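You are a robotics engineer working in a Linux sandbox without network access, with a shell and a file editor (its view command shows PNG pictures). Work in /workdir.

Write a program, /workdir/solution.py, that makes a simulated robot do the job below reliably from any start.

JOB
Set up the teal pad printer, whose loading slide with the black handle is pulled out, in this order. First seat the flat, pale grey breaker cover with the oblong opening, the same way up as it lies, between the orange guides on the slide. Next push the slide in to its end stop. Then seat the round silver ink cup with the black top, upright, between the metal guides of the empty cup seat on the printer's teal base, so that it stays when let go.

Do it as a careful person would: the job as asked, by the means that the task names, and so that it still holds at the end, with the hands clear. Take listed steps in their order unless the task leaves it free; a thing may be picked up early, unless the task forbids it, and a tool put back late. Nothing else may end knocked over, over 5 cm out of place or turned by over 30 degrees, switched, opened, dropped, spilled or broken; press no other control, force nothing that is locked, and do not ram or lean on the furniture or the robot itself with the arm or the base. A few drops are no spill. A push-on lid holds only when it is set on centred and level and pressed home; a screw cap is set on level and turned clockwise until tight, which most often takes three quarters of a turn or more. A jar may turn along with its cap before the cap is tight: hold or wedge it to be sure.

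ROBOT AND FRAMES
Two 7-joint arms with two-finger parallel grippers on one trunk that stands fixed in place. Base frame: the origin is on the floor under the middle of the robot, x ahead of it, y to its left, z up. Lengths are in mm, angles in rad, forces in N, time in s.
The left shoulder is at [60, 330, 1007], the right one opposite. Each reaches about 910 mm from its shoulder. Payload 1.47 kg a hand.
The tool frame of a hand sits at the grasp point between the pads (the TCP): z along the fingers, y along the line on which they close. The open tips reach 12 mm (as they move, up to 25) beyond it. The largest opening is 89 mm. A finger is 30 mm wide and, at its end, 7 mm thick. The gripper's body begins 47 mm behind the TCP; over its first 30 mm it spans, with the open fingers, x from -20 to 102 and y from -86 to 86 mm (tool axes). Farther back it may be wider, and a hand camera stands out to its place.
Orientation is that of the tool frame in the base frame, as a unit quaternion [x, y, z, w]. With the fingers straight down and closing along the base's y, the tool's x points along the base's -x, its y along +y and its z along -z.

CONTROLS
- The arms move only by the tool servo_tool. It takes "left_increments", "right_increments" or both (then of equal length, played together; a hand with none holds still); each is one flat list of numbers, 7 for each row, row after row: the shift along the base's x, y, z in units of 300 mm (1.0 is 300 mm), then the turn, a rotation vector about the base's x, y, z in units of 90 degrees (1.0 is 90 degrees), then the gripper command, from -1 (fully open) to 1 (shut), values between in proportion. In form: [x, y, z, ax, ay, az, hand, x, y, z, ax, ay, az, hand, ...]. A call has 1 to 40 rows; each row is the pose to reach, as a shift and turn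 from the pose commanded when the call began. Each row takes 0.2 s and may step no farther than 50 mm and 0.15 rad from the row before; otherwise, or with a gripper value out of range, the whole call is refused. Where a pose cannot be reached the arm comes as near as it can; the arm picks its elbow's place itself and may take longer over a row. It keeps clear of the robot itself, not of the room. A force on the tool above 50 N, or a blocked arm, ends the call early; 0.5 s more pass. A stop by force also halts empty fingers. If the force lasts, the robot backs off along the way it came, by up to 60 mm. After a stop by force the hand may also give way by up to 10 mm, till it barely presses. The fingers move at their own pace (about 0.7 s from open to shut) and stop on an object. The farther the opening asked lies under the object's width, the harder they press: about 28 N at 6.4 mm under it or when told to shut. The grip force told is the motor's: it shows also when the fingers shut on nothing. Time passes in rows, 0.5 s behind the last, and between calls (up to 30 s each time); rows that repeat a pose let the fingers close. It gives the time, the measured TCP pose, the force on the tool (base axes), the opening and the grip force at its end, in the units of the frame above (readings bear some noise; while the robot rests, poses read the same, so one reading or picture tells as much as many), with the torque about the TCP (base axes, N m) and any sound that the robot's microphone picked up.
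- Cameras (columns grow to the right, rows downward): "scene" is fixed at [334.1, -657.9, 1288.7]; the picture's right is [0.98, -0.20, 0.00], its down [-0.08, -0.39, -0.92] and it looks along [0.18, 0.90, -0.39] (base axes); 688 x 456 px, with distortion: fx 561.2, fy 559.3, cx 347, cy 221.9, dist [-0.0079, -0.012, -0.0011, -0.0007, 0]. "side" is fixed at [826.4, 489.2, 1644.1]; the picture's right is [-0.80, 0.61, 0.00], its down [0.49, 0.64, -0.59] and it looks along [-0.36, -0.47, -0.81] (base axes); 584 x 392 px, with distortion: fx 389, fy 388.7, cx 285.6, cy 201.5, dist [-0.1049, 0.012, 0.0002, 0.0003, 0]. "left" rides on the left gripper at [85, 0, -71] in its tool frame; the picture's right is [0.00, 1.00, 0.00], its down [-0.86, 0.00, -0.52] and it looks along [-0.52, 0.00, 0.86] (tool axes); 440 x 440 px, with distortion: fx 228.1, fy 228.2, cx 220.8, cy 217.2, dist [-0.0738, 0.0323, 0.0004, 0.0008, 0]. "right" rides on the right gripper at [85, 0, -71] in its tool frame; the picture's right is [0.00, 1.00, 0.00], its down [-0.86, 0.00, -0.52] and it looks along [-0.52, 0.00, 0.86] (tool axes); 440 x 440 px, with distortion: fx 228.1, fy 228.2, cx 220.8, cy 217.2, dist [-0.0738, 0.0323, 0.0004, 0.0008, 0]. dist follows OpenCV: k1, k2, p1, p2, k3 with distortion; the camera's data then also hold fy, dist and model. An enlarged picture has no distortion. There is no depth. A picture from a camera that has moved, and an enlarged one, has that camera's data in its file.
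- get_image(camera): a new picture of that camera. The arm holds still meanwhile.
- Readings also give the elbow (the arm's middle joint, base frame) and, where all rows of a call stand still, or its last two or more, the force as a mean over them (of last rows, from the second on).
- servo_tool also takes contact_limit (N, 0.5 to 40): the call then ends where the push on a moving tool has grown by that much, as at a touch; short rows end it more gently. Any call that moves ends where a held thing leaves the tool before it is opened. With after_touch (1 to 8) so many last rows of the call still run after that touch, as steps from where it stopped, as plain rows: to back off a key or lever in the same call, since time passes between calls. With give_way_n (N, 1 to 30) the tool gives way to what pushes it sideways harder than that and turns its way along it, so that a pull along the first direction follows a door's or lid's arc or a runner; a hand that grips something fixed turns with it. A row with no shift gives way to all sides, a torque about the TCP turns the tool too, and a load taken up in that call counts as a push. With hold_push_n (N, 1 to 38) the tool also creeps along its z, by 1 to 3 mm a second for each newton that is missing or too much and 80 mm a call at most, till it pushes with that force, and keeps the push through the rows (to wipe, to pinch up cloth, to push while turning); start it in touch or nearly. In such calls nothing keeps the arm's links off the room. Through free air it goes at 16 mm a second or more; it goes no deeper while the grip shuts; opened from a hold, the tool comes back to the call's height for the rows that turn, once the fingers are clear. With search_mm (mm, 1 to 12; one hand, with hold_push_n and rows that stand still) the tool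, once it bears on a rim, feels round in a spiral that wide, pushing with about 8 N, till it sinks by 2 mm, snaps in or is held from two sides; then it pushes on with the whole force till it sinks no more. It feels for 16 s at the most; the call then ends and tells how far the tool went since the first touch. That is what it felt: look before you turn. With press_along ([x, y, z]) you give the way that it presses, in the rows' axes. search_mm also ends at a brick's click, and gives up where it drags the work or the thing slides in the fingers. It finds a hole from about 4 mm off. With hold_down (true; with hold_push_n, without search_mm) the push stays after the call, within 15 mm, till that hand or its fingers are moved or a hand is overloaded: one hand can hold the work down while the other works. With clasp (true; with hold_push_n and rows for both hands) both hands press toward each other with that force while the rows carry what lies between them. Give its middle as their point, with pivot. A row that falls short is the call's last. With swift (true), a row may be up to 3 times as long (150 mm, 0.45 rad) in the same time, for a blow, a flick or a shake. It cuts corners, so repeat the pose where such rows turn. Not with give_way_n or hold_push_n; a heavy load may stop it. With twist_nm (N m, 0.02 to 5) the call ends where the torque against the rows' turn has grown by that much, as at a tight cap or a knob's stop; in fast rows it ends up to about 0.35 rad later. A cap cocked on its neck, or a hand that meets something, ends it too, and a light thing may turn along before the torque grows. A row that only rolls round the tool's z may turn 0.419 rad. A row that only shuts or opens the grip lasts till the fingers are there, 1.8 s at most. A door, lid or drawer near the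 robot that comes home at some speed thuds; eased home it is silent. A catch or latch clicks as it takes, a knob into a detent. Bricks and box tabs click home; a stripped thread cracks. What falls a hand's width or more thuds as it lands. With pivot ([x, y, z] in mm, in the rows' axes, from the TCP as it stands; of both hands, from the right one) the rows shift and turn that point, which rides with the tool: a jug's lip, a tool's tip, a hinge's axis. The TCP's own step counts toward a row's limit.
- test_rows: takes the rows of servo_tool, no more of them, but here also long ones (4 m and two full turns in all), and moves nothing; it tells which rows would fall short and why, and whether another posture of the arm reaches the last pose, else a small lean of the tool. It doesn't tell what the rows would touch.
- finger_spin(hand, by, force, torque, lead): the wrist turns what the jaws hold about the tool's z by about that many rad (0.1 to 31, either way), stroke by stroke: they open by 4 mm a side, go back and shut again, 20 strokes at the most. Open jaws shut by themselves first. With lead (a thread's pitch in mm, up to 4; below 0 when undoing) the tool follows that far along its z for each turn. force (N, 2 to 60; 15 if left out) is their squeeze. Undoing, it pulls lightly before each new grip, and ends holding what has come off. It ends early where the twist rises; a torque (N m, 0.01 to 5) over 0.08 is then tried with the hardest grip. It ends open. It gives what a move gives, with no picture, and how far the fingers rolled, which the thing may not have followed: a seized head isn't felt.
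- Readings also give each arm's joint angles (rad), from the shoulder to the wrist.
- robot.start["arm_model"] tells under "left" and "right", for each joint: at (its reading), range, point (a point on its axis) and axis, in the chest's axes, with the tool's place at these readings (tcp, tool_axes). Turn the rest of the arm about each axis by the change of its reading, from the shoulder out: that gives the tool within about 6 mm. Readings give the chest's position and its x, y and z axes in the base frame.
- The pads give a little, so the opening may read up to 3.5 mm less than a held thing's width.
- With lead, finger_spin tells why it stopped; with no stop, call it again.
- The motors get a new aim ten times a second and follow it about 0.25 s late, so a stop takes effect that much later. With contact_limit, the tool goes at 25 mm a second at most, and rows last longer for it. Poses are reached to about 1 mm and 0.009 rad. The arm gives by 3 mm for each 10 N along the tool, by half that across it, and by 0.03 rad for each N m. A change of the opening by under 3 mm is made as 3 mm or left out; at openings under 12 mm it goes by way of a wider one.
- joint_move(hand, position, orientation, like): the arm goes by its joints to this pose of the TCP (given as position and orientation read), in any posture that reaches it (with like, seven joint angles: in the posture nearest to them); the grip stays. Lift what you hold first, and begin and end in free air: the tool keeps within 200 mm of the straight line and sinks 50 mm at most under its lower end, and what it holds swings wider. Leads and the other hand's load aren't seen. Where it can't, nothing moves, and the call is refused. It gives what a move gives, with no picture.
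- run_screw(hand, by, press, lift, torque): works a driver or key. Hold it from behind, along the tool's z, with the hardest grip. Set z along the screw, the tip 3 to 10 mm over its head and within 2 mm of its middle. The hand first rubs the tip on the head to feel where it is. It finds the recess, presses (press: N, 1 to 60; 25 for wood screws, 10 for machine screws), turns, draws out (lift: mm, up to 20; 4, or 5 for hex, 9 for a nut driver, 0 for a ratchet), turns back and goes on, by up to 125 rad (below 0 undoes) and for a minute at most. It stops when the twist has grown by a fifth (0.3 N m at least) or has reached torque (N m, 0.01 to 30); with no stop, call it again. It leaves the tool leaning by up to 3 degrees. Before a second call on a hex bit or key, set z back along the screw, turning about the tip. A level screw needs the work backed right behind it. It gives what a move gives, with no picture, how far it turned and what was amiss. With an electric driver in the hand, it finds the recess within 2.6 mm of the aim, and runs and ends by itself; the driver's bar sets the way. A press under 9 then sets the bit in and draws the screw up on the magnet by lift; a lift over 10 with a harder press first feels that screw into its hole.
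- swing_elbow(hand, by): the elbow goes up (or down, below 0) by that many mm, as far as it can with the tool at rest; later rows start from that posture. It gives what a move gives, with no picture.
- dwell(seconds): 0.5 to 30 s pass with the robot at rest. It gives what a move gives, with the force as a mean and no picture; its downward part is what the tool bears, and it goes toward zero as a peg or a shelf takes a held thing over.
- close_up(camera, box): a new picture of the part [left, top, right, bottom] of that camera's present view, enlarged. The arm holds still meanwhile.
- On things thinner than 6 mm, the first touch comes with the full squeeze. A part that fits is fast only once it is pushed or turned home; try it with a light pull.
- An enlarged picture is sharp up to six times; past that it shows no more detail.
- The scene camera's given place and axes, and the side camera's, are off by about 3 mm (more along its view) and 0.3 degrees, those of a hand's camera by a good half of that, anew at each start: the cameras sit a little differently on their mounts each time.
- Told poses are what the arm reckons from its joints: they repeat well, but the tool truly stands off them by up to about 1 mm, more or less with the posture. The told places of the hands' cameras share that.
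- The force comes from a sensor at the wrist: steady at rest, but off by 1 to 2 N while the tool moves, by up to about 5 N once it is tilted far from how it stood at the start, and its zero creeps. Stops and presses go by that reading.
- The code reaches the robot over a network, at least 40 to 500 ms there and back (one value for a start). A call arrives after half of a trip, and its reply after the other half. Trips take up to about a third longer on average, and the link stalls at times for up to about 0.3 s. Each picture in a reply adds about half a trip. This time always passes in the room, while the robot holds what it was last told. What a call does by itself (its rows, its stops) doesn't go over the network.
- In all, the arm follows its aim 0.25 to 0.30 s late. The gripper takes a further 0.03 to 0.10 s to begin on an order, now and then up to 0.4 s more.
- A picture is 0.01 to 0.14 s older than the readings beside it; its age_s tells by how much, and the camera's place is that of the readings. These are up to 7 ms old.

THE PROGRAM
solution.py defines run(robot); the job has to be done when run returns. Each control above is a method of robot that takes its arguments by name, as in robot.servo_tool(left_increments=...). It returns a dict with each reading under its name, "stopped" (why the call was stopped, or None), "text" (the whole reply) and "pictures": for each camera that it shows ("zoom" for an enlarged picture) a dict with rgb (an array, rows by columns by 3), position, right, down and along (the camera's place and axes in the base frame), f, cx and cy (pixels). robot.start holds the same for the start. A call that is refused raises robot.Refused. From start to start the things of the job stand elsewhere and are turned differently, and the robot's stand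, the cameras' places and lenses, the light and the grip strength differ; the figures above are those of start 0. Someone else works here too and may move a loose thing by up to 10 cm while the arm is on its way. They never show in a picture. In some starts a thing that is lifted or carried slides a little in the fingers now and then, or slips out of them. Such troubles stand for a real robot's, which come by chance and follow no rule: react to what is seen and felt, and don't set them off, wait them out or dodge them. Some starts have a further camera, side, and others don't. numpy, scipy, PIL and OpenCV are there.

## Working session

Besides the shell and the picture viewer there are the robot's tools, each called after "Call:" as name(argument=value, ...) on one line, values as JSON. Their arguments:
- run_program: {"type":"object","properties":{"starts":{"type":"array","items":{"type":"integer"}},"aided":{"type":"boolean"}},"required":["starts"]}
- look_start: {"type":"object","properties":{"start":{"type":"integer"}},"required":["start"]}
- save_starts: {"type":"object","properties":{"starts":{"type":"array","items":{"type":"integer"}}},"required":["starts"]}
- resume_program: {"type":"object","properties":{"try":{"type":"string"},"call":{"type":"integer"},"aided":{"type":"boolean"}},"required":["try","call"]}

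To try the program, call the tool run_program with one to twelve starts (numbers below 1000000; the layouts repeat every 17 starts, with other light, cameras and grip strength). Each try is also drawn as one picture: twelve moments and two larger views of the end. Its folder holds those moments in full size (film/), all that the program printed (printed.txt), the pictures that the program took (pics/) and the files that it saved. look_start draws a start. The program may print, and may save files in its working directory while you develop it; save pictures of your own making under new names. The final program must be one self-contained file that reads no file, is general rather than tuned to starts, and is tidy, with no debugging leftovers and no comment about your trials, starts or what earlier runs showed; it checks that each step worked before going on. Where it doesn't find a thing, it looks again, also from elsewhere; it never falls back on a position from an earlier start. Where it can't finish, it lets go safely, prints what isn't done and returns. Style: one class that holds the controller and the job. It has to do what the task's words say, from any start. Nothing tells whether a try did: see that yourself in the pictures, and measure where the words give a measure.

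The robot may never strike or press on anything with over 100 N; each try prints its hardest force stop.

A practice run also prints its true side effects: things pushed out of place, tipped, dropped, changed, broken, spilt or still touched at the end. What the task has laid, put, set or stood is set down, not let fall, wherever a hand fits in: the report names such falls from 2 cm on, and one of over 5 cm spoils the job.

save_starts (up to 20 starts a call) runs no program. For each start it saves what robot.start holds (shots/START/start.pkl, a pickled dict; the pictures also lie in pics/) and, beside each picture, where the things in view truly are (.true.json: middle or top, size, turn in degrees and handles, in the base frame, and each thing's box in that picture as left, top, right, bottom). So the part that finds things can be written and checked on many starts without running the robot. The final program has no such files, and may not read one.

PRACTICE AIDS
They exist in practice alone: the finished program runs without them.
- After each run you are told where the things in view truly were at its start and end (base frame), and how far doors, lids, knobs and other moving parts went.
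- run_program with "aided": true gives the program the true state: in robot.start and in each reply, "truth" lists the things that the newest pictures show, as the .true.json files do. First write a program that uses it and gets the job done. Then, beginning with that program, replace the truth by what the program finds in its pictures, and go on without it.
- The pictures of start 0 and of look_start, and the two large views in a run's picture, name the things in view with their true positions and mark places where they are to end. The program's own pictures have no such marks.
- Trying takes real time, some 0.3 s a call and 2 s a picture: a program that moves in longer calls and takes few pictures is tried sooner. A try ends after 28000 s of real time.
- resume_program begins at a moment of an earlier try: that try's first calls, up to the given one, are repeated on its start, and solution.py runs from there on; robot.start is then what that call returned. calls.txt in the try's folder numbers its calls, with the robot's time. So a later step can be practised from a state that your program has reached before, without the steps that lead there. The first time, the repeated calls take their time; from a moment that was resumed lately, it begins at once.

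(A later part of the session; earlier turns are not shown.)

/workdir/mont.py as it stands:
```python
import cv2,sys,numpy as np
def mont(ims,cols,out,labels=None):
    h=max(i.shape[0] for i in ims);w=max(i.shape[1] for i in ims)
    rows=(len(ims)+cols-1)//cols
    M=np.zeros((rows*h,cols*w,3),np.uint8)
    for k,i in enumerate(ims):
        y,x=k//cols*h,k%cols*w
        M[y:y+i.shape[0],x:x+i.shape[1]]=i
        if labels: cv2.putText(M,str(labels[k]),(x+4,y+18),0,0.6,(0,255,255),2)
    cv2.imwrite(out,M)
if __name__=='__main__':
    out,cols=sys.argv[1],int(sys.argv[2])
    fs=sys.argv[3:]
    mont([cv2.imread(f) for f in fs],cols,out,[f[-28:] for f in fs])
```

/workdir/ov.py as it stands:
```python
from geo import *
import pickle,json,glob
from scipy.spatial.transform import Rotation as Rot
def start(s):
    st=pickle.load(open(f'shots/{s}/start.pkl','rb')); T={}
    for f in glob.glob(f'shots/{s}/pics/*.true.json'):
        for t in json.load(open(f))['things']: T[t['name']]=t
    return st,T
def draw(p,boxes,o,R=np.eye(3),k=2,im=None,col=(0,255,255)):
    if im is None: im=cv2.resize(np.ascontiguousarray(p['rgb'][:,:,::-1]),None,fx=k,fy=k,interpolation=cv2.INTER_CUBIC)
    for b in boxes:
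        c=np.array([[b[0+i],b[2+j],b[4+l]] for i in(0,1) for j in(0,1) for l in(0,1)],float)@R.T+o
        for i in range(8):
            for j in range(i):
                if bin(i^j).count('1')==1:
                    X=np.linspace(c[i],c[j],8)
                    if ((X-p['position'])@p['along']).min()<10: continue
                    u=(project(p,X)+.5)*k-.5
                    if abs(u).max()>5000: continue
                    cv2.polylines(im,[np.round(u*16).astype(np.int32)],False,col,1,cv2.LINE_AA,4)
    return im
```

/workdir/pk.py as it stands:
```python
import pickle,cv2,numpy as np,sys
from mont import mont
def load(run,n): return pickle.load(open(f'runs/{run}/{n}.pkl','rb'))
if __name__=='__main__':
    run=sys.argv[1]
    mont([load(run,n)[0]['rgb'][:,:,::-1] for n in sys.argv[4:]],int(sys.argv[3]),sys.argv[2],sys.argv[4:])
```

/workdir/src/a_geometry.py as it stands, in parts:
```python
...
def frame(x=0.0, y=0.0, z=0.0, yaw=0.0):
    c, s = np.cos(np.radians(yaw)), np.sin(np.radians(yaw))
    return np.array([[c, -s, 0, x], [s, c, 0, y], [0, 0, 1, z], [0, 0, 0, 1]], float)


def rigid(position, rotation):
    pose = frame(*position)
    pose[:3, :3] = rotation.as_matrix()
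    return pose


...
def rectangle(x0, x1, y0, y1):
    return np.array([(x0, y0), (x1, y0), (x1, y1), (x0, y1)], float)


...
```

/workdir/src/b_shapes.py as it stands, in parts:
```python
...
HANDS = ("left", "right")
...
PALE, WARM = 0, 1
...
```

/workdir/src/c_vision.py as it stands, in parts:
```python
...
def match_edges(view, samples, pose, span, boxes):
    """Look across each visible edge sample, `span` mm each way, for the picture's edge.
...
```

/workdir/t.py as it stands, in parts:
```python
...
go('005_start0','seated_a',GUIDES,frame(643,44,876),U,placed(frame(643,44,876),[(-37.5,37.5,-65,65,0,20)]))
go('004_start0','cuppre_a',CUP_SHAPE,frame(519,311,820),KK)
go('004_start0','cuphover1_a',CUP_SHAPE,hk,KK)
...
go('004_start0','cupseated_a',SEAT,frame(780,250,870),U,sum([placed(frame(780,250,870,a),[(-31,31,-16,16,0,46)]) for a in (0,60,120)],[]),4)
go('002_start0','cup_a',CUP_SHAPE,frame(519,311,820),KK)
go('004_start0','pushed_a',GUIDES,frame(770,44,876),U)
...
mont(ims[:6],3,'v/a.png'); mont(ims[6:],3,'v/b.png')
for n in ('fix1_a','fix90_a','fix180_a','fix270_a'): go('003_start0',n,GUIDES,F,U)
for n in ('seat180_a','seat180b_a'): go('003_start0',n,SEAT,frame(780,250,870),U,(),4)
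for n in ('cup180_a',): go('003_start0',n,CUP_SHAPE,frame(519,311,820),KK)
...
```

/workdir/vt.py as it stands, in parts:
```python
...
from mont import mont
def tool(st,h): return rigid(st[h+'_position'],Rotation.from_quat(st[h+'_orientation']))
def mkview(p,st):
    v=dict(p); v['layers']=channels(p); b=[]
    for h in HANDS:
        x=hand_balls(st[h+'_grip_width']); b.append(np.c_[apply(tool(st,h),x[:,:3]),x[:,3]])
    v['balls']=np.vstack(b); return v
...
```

View /workdir/v/a.png

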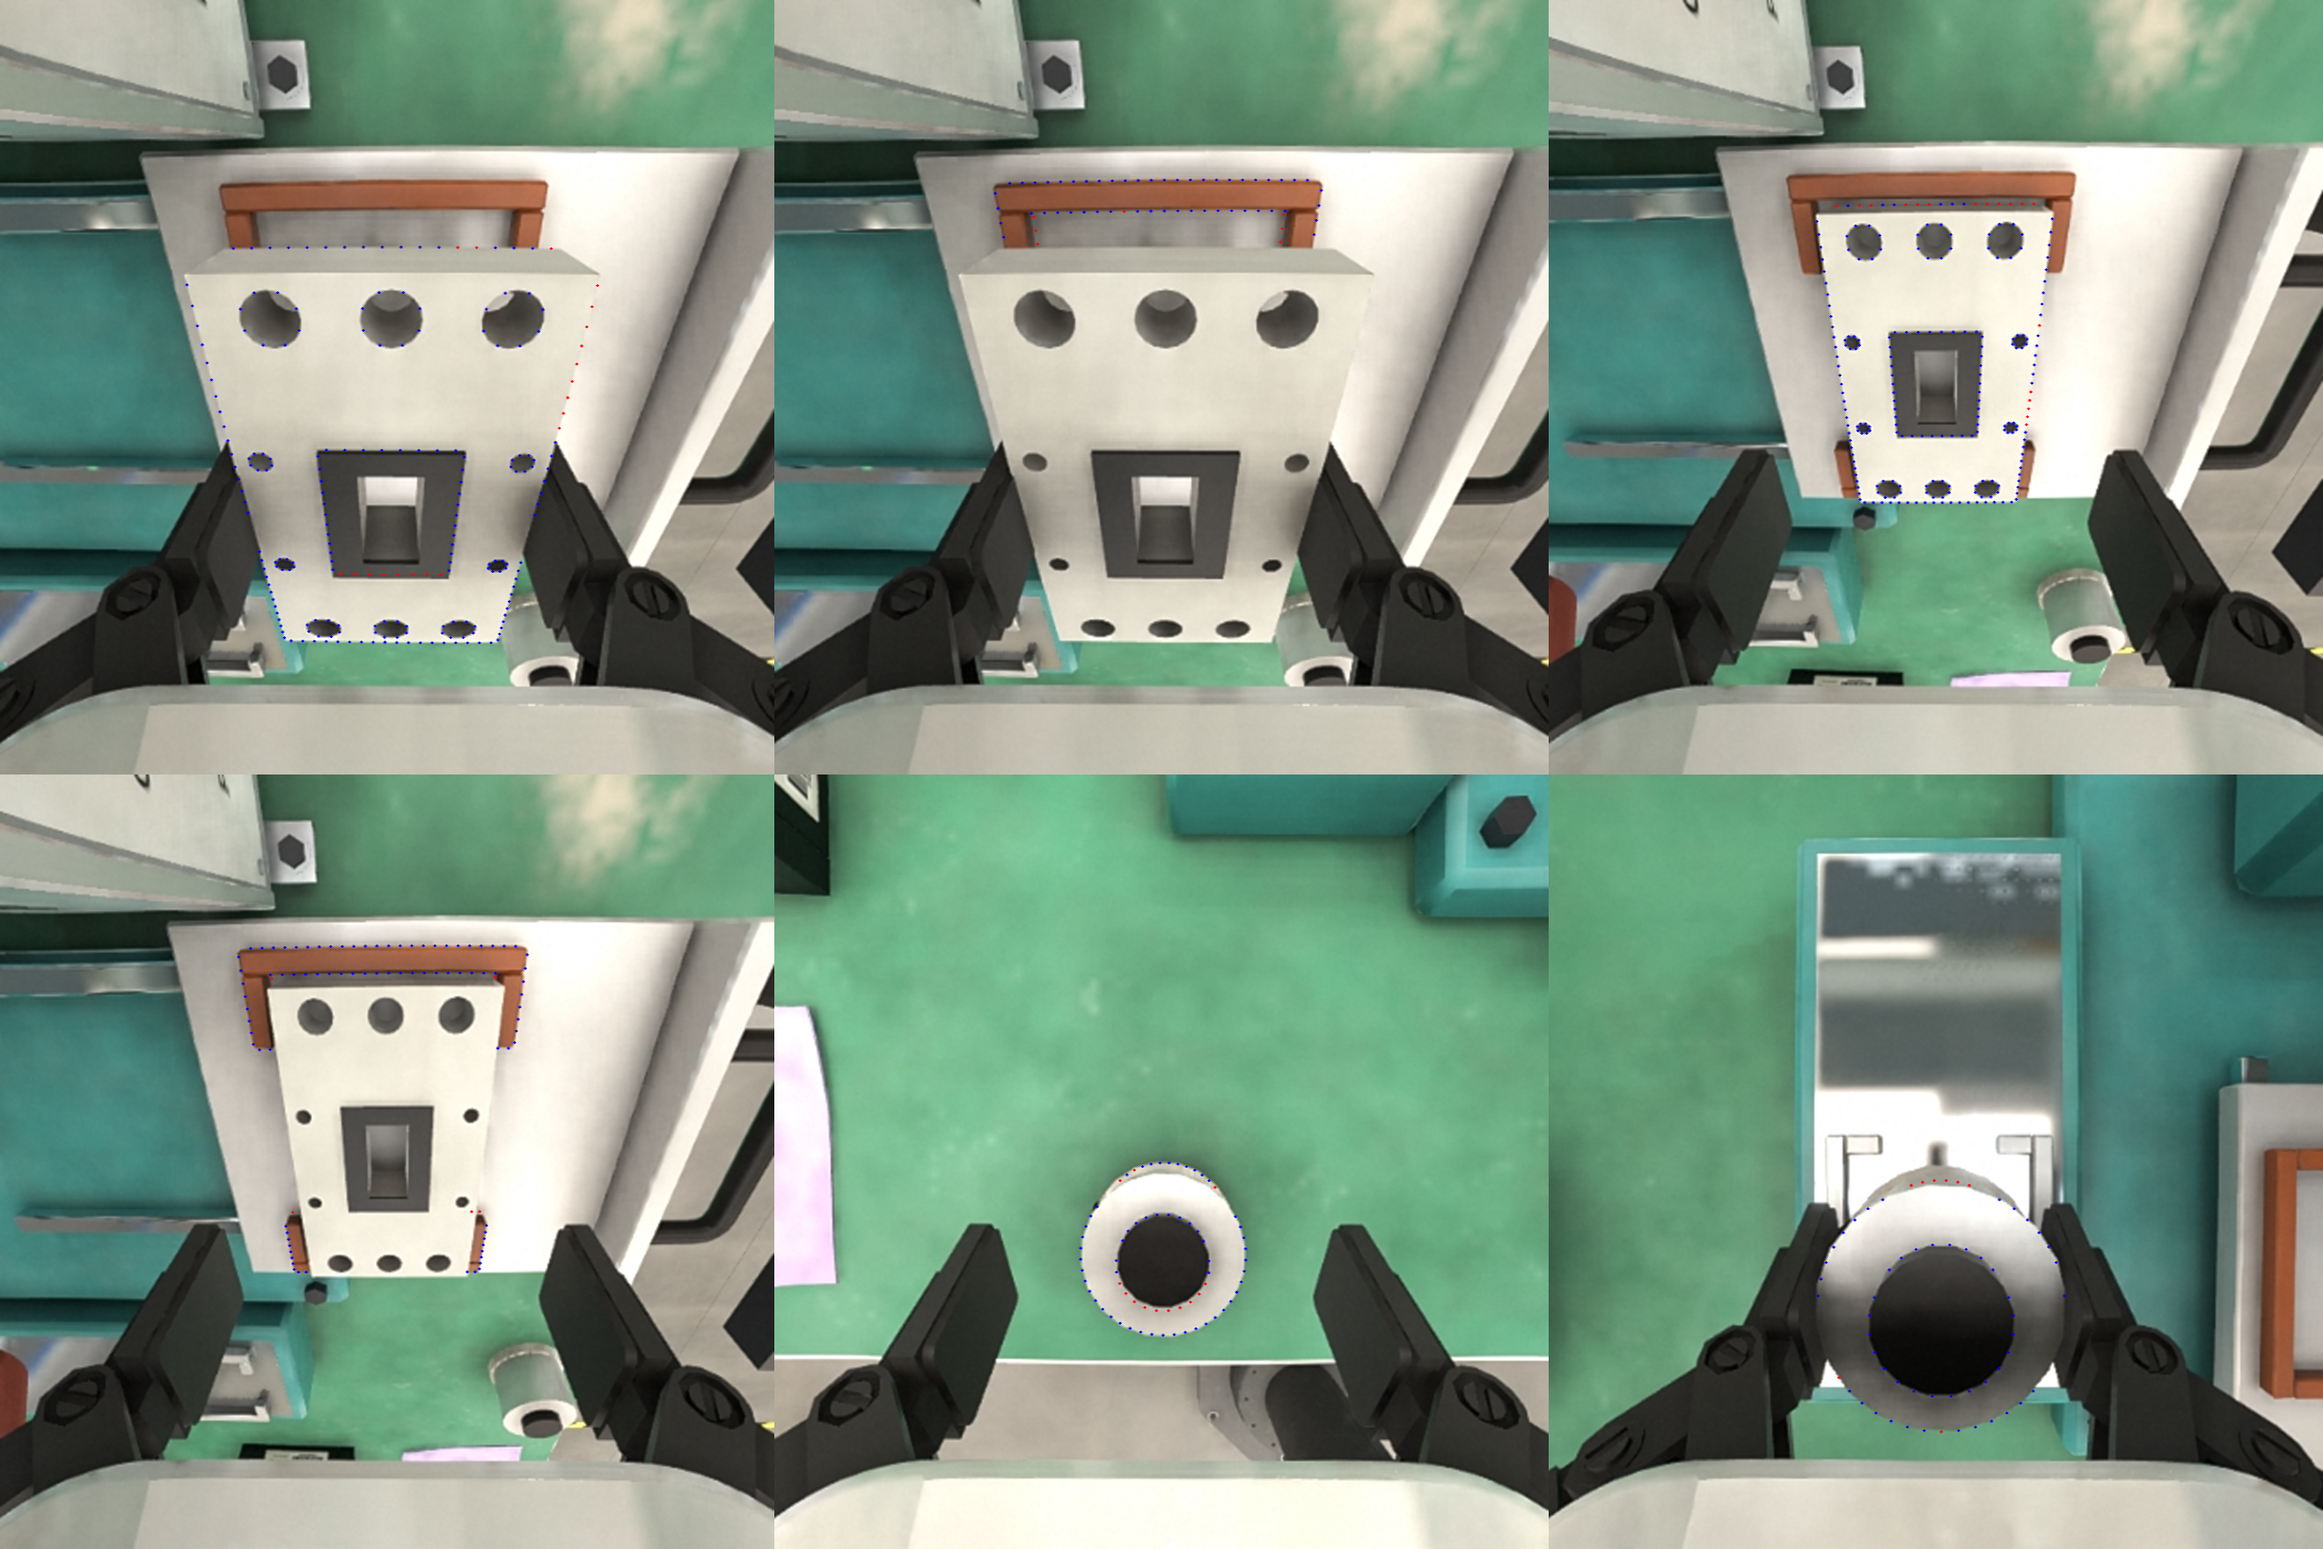

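View /workdir/v/b.png

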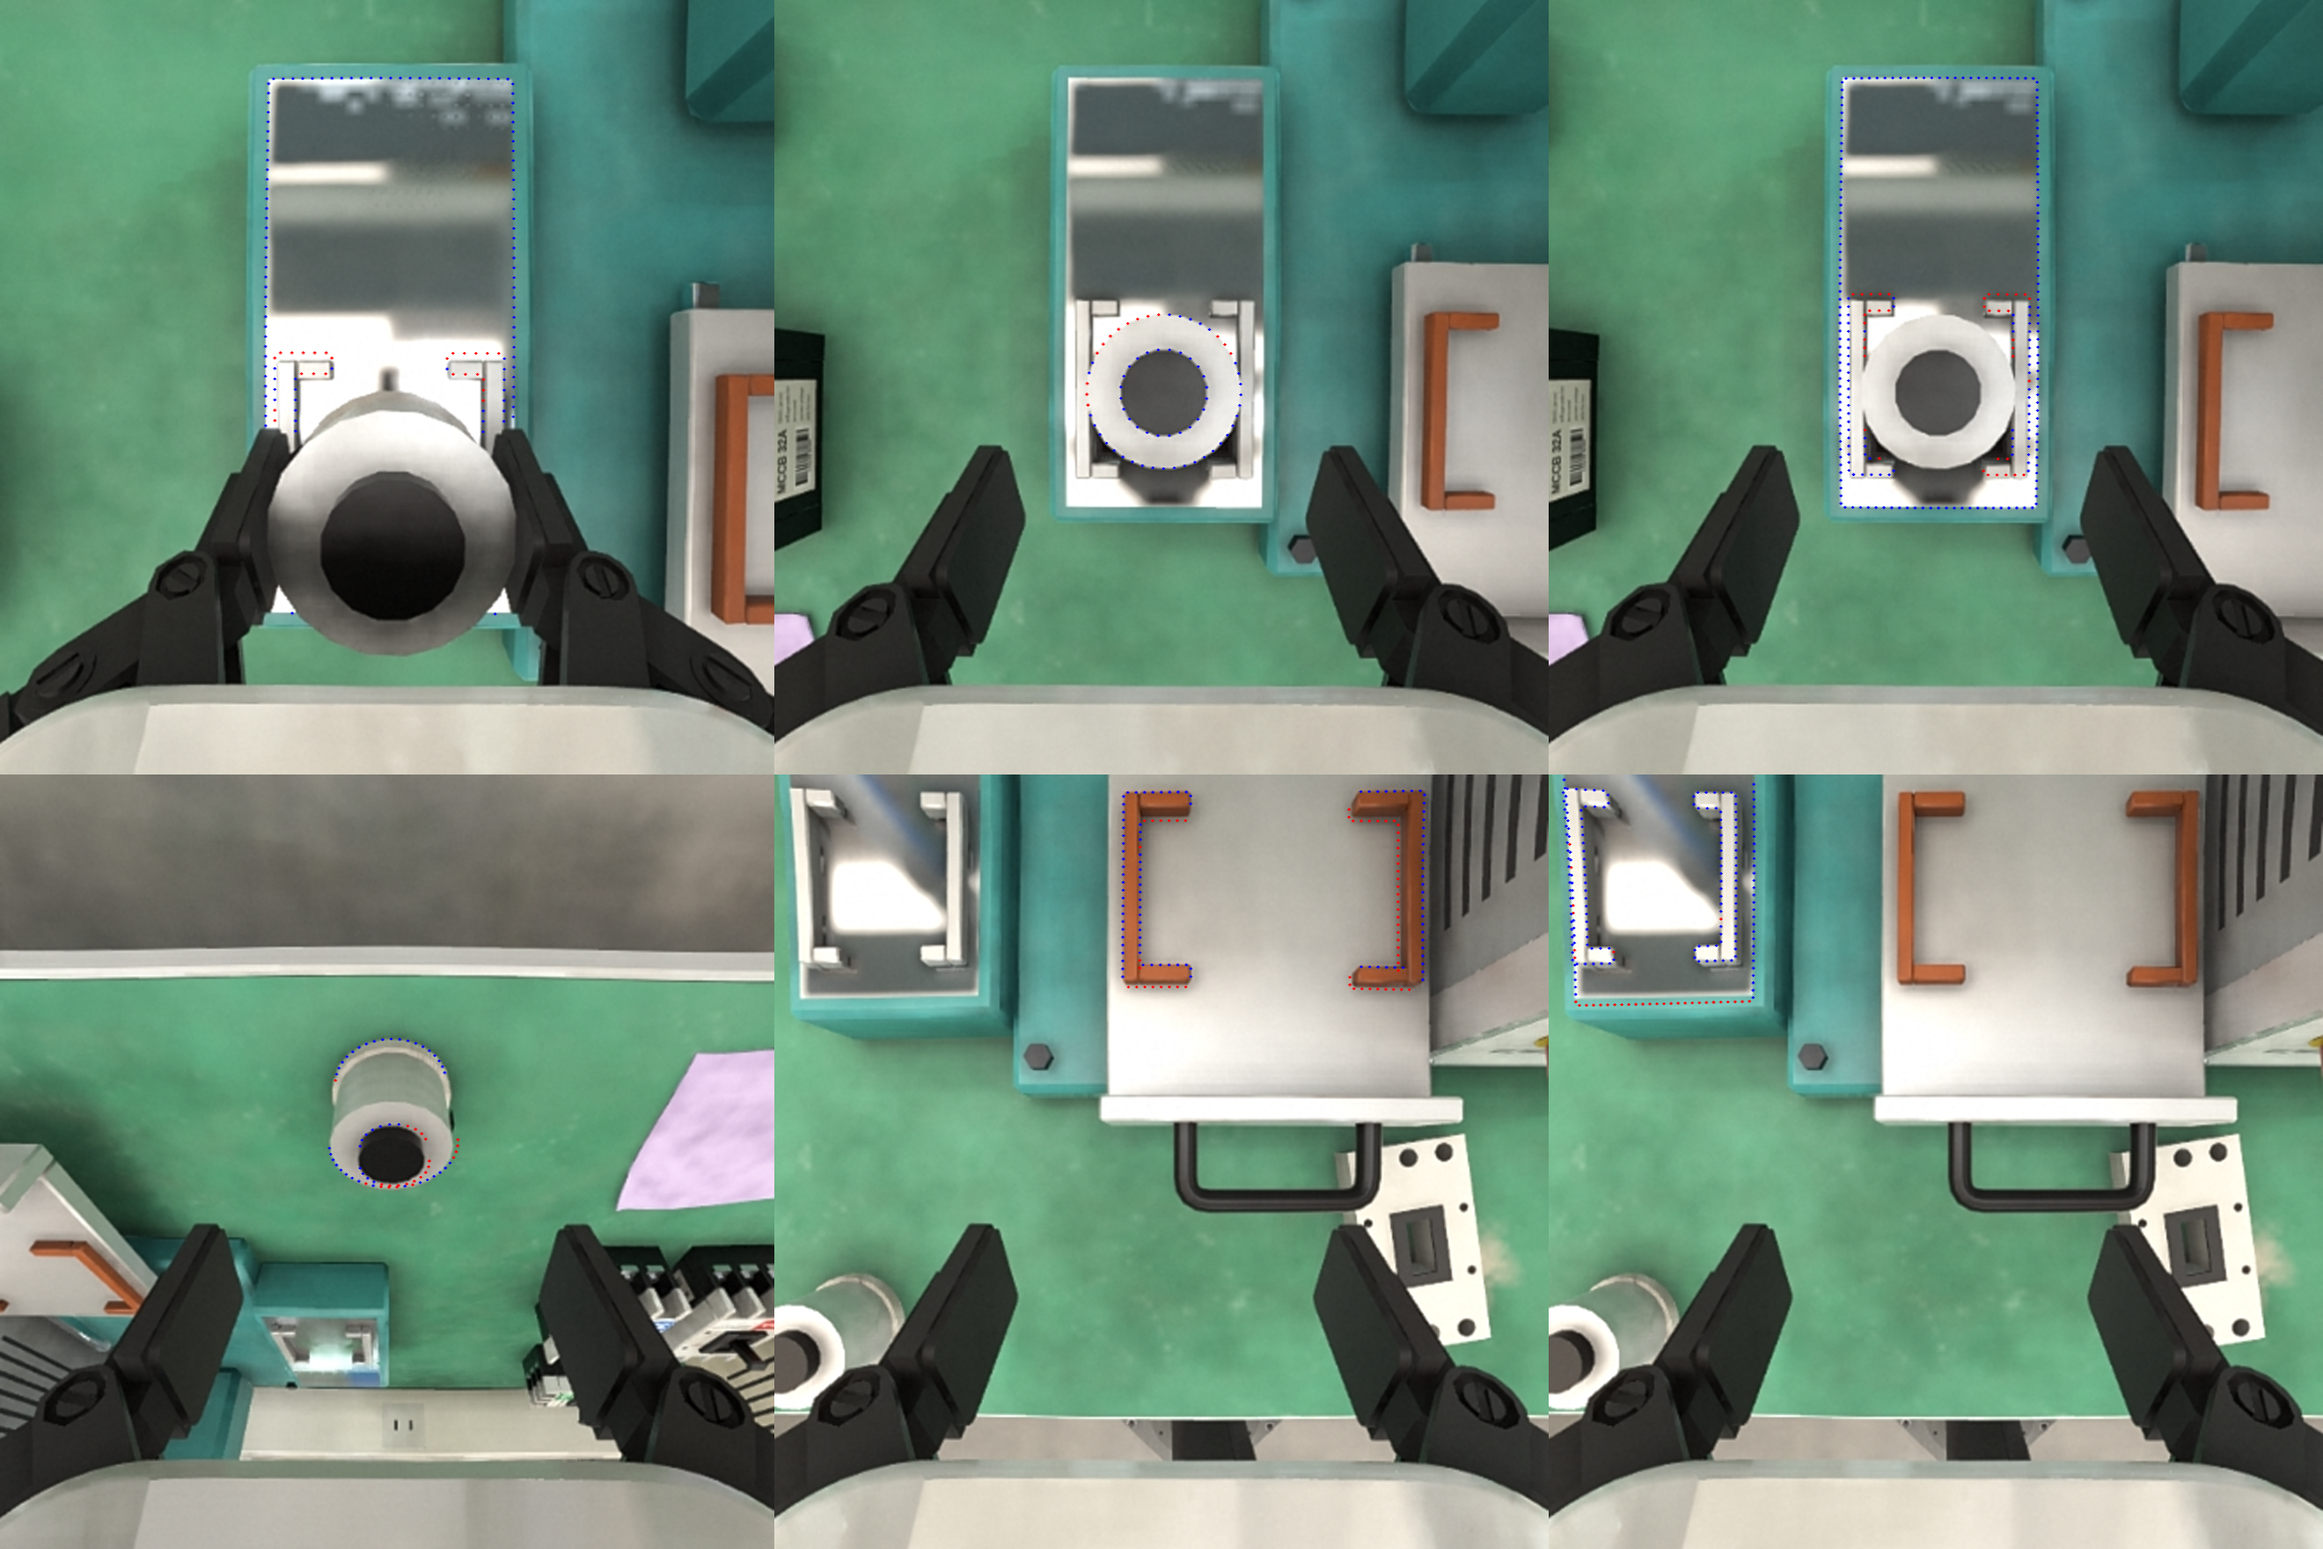

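```bash
cd /workdir; cat > cal.py <<'E'
from vt import *
P0=dict(gx=40.5,gy=68,gg=42,gwx=8,gwy=8,gb=1.5,gt=8, px0=-60,px1=160,py=50,pz=0,sx=36,sg=22,sw=8,st=7.5,
 cx=37.5,cy=65,fx=17,fy=24,fz=20.5,hr=5.75,hx=23,hy=56,kr=2.75,kx=31,ky=20, fr=33,fb=0,br=30.5,bz=46,nr=16,nz=56)
SIG=dict.fromkeys(P0,2.); SIG.update(cx=.15,cy=.15,pz=.5,fb=.3,nz=.3,fr=.5)
names=list(P0)
def d2(r,n,x=0,y=0):
    a=np.arange(n)*2*np.pi/n; return r/np.cos(np.pi/n)*np.c_[np.cos(a),np.sin(a)]+(x,y)
def br(hx,hy,gap,wx,wy,side):
    h=[(hx,hy),(hx,gap),(hx+wx,gap),(hx+wx,hy+wy)]; return side*np.array(h+[(-x,y) for x,y in h[::-1]],float)
def shapes(p):
    g=type('o',(),p)
    return dict(G=[(br(g.gx,g.gy,g.gg,g.gwx,g.gwy,s),g.gb,g.gt,WARM,1) for s in(1,-1)],
     S=[(rectangle(g.px0,g.px1,-g.py,g.py),g.pz,g.pz,WARM,1)]+[(br(g.sx,g.sx,g.sg,g.sw,g.sw,s),g.st,g.st,PALE,0) for s in(1,-1)],
     C=[(rectangle(-g.cx,g.cx,-g.cy,g.cy),0,20,PALE,1),(rectangle(-g.fx,g.fx,-g.fy,g.fy),20,g.fz,PALE,-1)]+[(d2(g.hr,8,x,y),20,20,PALE,-1) for x in(-g.hx,0,g.hx) for y in(-g.hy,g.hy)]+[(d2(g.kr,8,x,y),20,20,PALE,-1) for x in(-g.kx,g.kx) for y in(-g.ky,g.ky)],
     K=[(d2(g.br,45),g.bz,g.bz,PALE,1),(d2(g.fr,45),g.fb,np.nan,PALE,1),(d2(g.nr,24),g.bz,g.nz,PALE,-1)])
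S0=shapes(P0)
def samples(shape,ref):
    rows=[]
    for n,((o,*rest),(r,*_)) in enumerate(zip(shape,ref)):
        for a,b,L in zip(o,np.roll(o,-1,0),norm(r-np.roll(r,-1,0),axis=1)):
            c=max(1,int(L/4)); dx,dy=(b-a)/norm(b-a)
            rows+=[[*(a+(b-a)*(k+.5)/c),dy,-dx,*rest,n] for k in range(c)]
    return np.array(rows)
F=frame(640,44,876); Se=frame(780,250,870); K=frame(519,311,820); C=frame(588,-148,820,97.6)
obs=[('003_start0',n,'G',F) for n in('fix1','fix90','fix180','fix270')]+[('002_start0','fix','G',F),('004_start0','pushed','G',frame(770,44,876))]
obs+=[('003_start0',n,'S',Se) for n in('seat180','seat180b')]+[('002_start0','seat','S',Se),('004_start0','pushed','S',Se),('004_start0','cuphover0','S',Se)]
obs+=[('003_start0','cup180','K',K),('002_start0','cup','K',K),('004_start0','cuppre','K',K),('004_start0','cupheld','K',frame(519,311,834.7)),('002_start0','seat','K',K)]
obs+=[('003_start0',n,'C',C) for n in('cover0','cover1')]+[('002_start0','cover','C',C)]
D=[]
for run,n,k,T in obs:
    for suf in '_a','_z':
        p,st=load(run,n+suf); v=mkview(p,st)
        h=min(HANDS,key=lambda h:norm(st[h+'_position']-p['position']))
        D.append((v,k,T,h,tool(st,h),n+suf,len(D)//2))
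npar=len(names); N=npar+12+6*len(obs)
x=np.zeros(N); sig=np.r_[[SIG[n] for n in names],([2]*3+[.003]*3)*2,([.5]*3+[.002]*3)*len(obs)]
def se(v): return rigid(v[:3],Rotation.from_rotvec(v[3:]))
def pose_of(x,d):
    v,k,T,h,tl,n,i=d; m=npar+6*HANDS.index(h); cam=tl@frame(85,0,-71)
    return cam@se(x[m:m+6])@inv(cam)@T@se(x[npar+12+6*i:][:6])
def res(x,d,span,sh):
    s=samples(sh[d[1]],S0[d[1]]); r=np.full(len(s),np.nan); px=np.ones(len(s))
    try: seen,miss,sl,pix,found=match_edges(d[0],s,pose_of(x,d),span,())
    except ValueError: return r,px
    r[seen[found]]=miss[found]; px[seen]=pix; return r,px
def sh_of(x): return shapes({n:P0[n]+x[i] for i,n in enumerate(names)})
for span in (3,2,1.5,1,1,.7,.7):
    H=np.diag(1/sig**2); b=-H@x; shs={}
    for j in range(npar):
        y=x.copy(); y[j]+=.15; shs[j]=sh_of(y)
    sh=sh_of(x); rep=[]
    for d in D:
        r,px=res(x,d,span,sh); ok=np.isfinite(r)
        if ok.sum()<20: continue
        J=np.zeros((len(r),N)); m=npar+6*HANDS.index(d[3]); q=npar+12+6*d[6]
        for j in [*range(npar),*range(m,m+6),*range(q,q+6)]:
            if j<npar and all(np.array_equal(a[0],c[0]) and np.array_equal(a[1:3],c[1:3],equal_nan=True) for a,c in zip(sh[d[1]],shs[j][d[1]])): continue
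            e=.15 if j<npar or (j-npar)%6<3 else .001
            y=x.copy(); y[j]+=e; J[:,j]=(r-res(y,d,span,shs.get(j,sh))[0])
            ok&=np.isfinite(J[:,j])&(abs(J[:,j])<.5); J[:,j]/=e
        nz=np.hypot(.3*px[ok],.15); w=1/(1+(r[ok]/np.hypot(nz,span/3))**2)**2/nz**2*.3
        H+=J[ok].T@(w[:,None]*J[ok]); b+=J[ok].T@(w*r[ok]); rep.append((d[5],d[1],round(float(np.median(abs(r[ok]))),2)))
    x+=np.linalg.solve(H,b)
print(rep); sd=np.sqrt(np.diag(inv(H)))
print({n:'%.2f±%.2f'%(P0[n]+x[i],sd[i]) for i,n in enumerate(names)})
print(np.round(x[npar:npar+12].reshape(2,6),4))
for o,r in zip(obs,x[npar+12:].reshape(-1,6)): print(o[:3],np.round(r[:3],1),np.round(np.degrees(r[3:]),2))
E
time python3 cal.py
```

```text
[('fix1_a', 'G', 0.22), ('fix1_z', 'G', 0.13), ('fix90_a', 'G', 0.15), ('fix90_z', 'G', 0.1), ('fix180_a', 'G', 0.3), ('fix180_z', 'G', 0.08), ('fix270_a', 'G', 0.22), ('fix270_z', 'G', 0.08), ('fix_a', 'G', 0.66), ('fix_z', 'G', 0.09), ('pushed_a', 'G', 0.16), ('pushed_z', 'G', 0.11), ('seat180_a', 'S', 0.34), ('seat180_z', 'S', 0.1), ('seat180b_a', 'S', 0.25), ('seat180b_z', 'S', 0.07), ('seat_a', 'S', 0.24), ('seat_z', 'S', 0.07), ('pushed_a', 'S', 0.21), ('pushed_z', 'S', 0.16), ('cuphover0_a', 'S', 0.21), ('cuphover0_z', 'S', 0.13), ('cup180_a', 'K', 0.13), ('cup180_z', 'K', 0.07), ('cup_a', 'K', 0.21), ('cup_z', 'K', 0.08), ('cuppre_a', 'K', 0.13), ('cuppre_z', 'K', 0.09), ('cupheld_a', 'K', 0.11), ('cupheld_z', 'K', 0.1), ('cover0_a', 'C', 0.28), ('cover0_z', 'C', 0.05), ('cover1_a', 'C', 0.25), ('cover1_z', 'C', 0.06), ('cover_a', 'C', 0.3), ('cover_z', 'C', 0.06)]
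{'gx': '40.86±0.05', 'gy': '68.31±0.05', 'gg': '42.74±0.07', 'gwx': '7.39±0.06', 'gwy': '7.53±0.04', 'gb': '1.34±0.22', 'gt': '7.81±0.22', 'px0': '-60.38±0.07', 'px1': '161.02±0.17', 'py': '50.35±0.04', 'pz': '0.42±0.22', 'sx': '36.28±0.04', 'sg': '22.33±0.10', 'sw': '7.85±0.04', 'st': '7.45±0.22', 'cx': '37.63±0.04', 'cy': '65.11±0.06', 'fx': '16.94±0.04', 'fy': '23.94±0.06', 'fz': '21.46±0.20', 'hr': '5.78±0.03', 'hx': '23.01±0.05', 'hy': '56.01±0.06', 'kr': '2.76±0.04', 'kx': '31.01±0.05', 'ky': '20.00±0.05', 'fr': '32.90±0.10', 'fb': '-0.13±0.25', 'br': '29.93±0.05', 'bz': '48.05±0.21', 'nr': '15.82±0.05', 'nz': '56.05±0.20'}
[[ 8.290e-02  3.038e-01 -3.201e-01  2.000e-04  6.000e-04 -5.000e-04]
 [-2.230e-01 -6.898e-01 -1.160e-01  5.100e-03 -1.900e-03  1.000e-03]]
('003_start0', 'fix1', 'G') [-0.1  1.6  0.2] [ 0.19 -0.07 -0.06]
('003_start0', 'fix90', 'G') [-0.7  0.9  0.2] [0.02 0.1  0.  ]
('003_start0', 'fix180', 'G') [-0.2  0.6  0.1] [0.04 0.02 0.02]
('003_start0', 'fix270', 'G') [-0.2  1.1 -0.4] [0.11 0.03 0.01]
('002_start0', 'fix', 'G') [0.7 0.8 0. ] [ 0.1   0.05 -0.08]
('004_start0', 'pushed', 'G') [-0.2  1.1 -0.1] [0.08 0.06 0.01]
('003_start0', 'seat180', 'S') [-0.4  0.4  0.4] [-0.01 -0.02  0.02]
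('003_start0', 'seat180b', 'S') [-0.5  0.5  0.6] [-0.01  0.07  0.06]
('002_start0', 'seat', 'S') [-0.2  0.9 -0.5] [0.11 0.13 0.05]
('004_start0', 'pushed', 'S') [-0.   0.9  0.4] [0.11 0.03 0.04]
('004_start0', 'cuphover0', 'S') [-0.3 -0.1 -0.5] [-0.02  0.05 -0.03]
('003_start0', 'cup180', 'K') [-0.1 -0.2  0.4] [-0.   -0.04  0.  ]
('002_start0', 'cup', 'K') [-0.3  1.1  0.1] [0.05 0.02 0.01]
('004_start0', 'cuppre', 'K') [-0.7  0.4  0. ] [-0.05 -0.01 -0.  ]
('004_start0', 'cupheld', 'K') [-0.5 -0.5 -0.7] [ 0.04  0.01 -0.03]
('002_start0', 'seat', 'K') [0. 0. 0.] [0. 0. 0.]
('003_start0', 'cover0', 'C') [-0.3 -0.7  0.7] [-0.01 -0.07  0.06]
('003_start0', 'cover1', 'C') [0.9 0.3 0.4] [-0.05  0.02  0.01]
('002_start0', 'cover', 'C') [-0.  -0.7  0.6] [ 0.   -0.05  0.07]
real	0m20.156s
user	0m37.125s
sys	0m0.377s
```

```bash
cd /workdir; cat >> cal.py <<'E'
sh=sh_of(x)
for d in D:
    v=d[0]; r,px=res(x,d,.7,sh); J=[]
    for key in('cx','cy'):
        v[key]+=.3; J.append((r-res(x,d,.7,sh)[0])/.3); v[key]-=.3
    J=np.array(J).T; ok=np.isfinite(J).all(1)&(abs(r)<1)&(abs(J).max(1)<2*px)
    if ok.sum()>20: print(d[5],round(v['cx'],1),round(v['cy'],1),np.round(np.linalg.lstsq(J[ok],r[ok],rcond=None)[0],2))
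E
python3 cal.py | tail -36
```

```text
fix1_a 220.8 217.2 [-0.1   0.08]
fix1_z 222.5 -105.5 [ 0.27 -0.06]
fix90_a 220.8 217.2 [-0.23 -0.07]
fix90_z 219.0 233.8 [ 0.28 -0.01]
fix180_a 220.8 217.2 [-0.12 -0.21]
fix180_z 221.0 353.2 [0.03 0.07]
fix270_a 220.8 217.2 [-0.   -0.21]
fix270_z 223.6 235.5 [0.03 0.13]
fix_a 220.8 217.2 [-0.24 -0.21]
fix_z 222.4 273.5 [0.11 0.06]
pushed_a 220.8 217.2 [ 0.08 -0.26]
pushed_z 149.1 297.9 [-0.   -0.03]
seat180_a 220.8 217.2 [-0.12 -0.12]
seat180_z 218.3 238.7 [-0.14  0.19]
seat180b_a 220.8 217.2 [-0.2  -0.02]
seat180b_z 221.2 95.0 [-0.17 -0.09]
seat_a 220.8 217.2 [-0.19 -0.09]
seat_z 260.8 344.1 [0.16 0.24]
pushed_a 220.8 217.2 [-0.18  0.01]
pushed_z 149.1 297.9 [0.13 0.24]
cuphover0_a 220.8 217.2 [-0.15 -0.22]
cuphover0_z 221.9 278.3 [-0.12 -0.04]
cup180_a 220.8 217.2 [-0.16 -0.23]
cup180_z 221.0 239.3 [0.22 0.11]
cup_a 220.8 217.2 [-0.17 -0.22]
cup_z 223.4 293.2 [0.37 0.17]
cuppre_a 220.8 217.2 [-0.17 -0.11]
cuppre_z 222.5 65.6 [0.15 0.38]
cupheld_a 220.8 217.2 [ 0.02 -0.15]
cupheld_z 222.1 63.0 [-0.17  0.32]
cover0_a 220.8 217.2 [-0.29 -0.16]
cover0_z 222.1 283.4 [0.08 0.07]
cover1_a 220.8 217.2 [-0.2 -0.2]
cover1_z 247.1 303.4 [0.06 0.06]
cover_a 220.8 217.2 [-0.23 -0.14]
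cover_z 223.4 448.5 [0.07 0.14]
```

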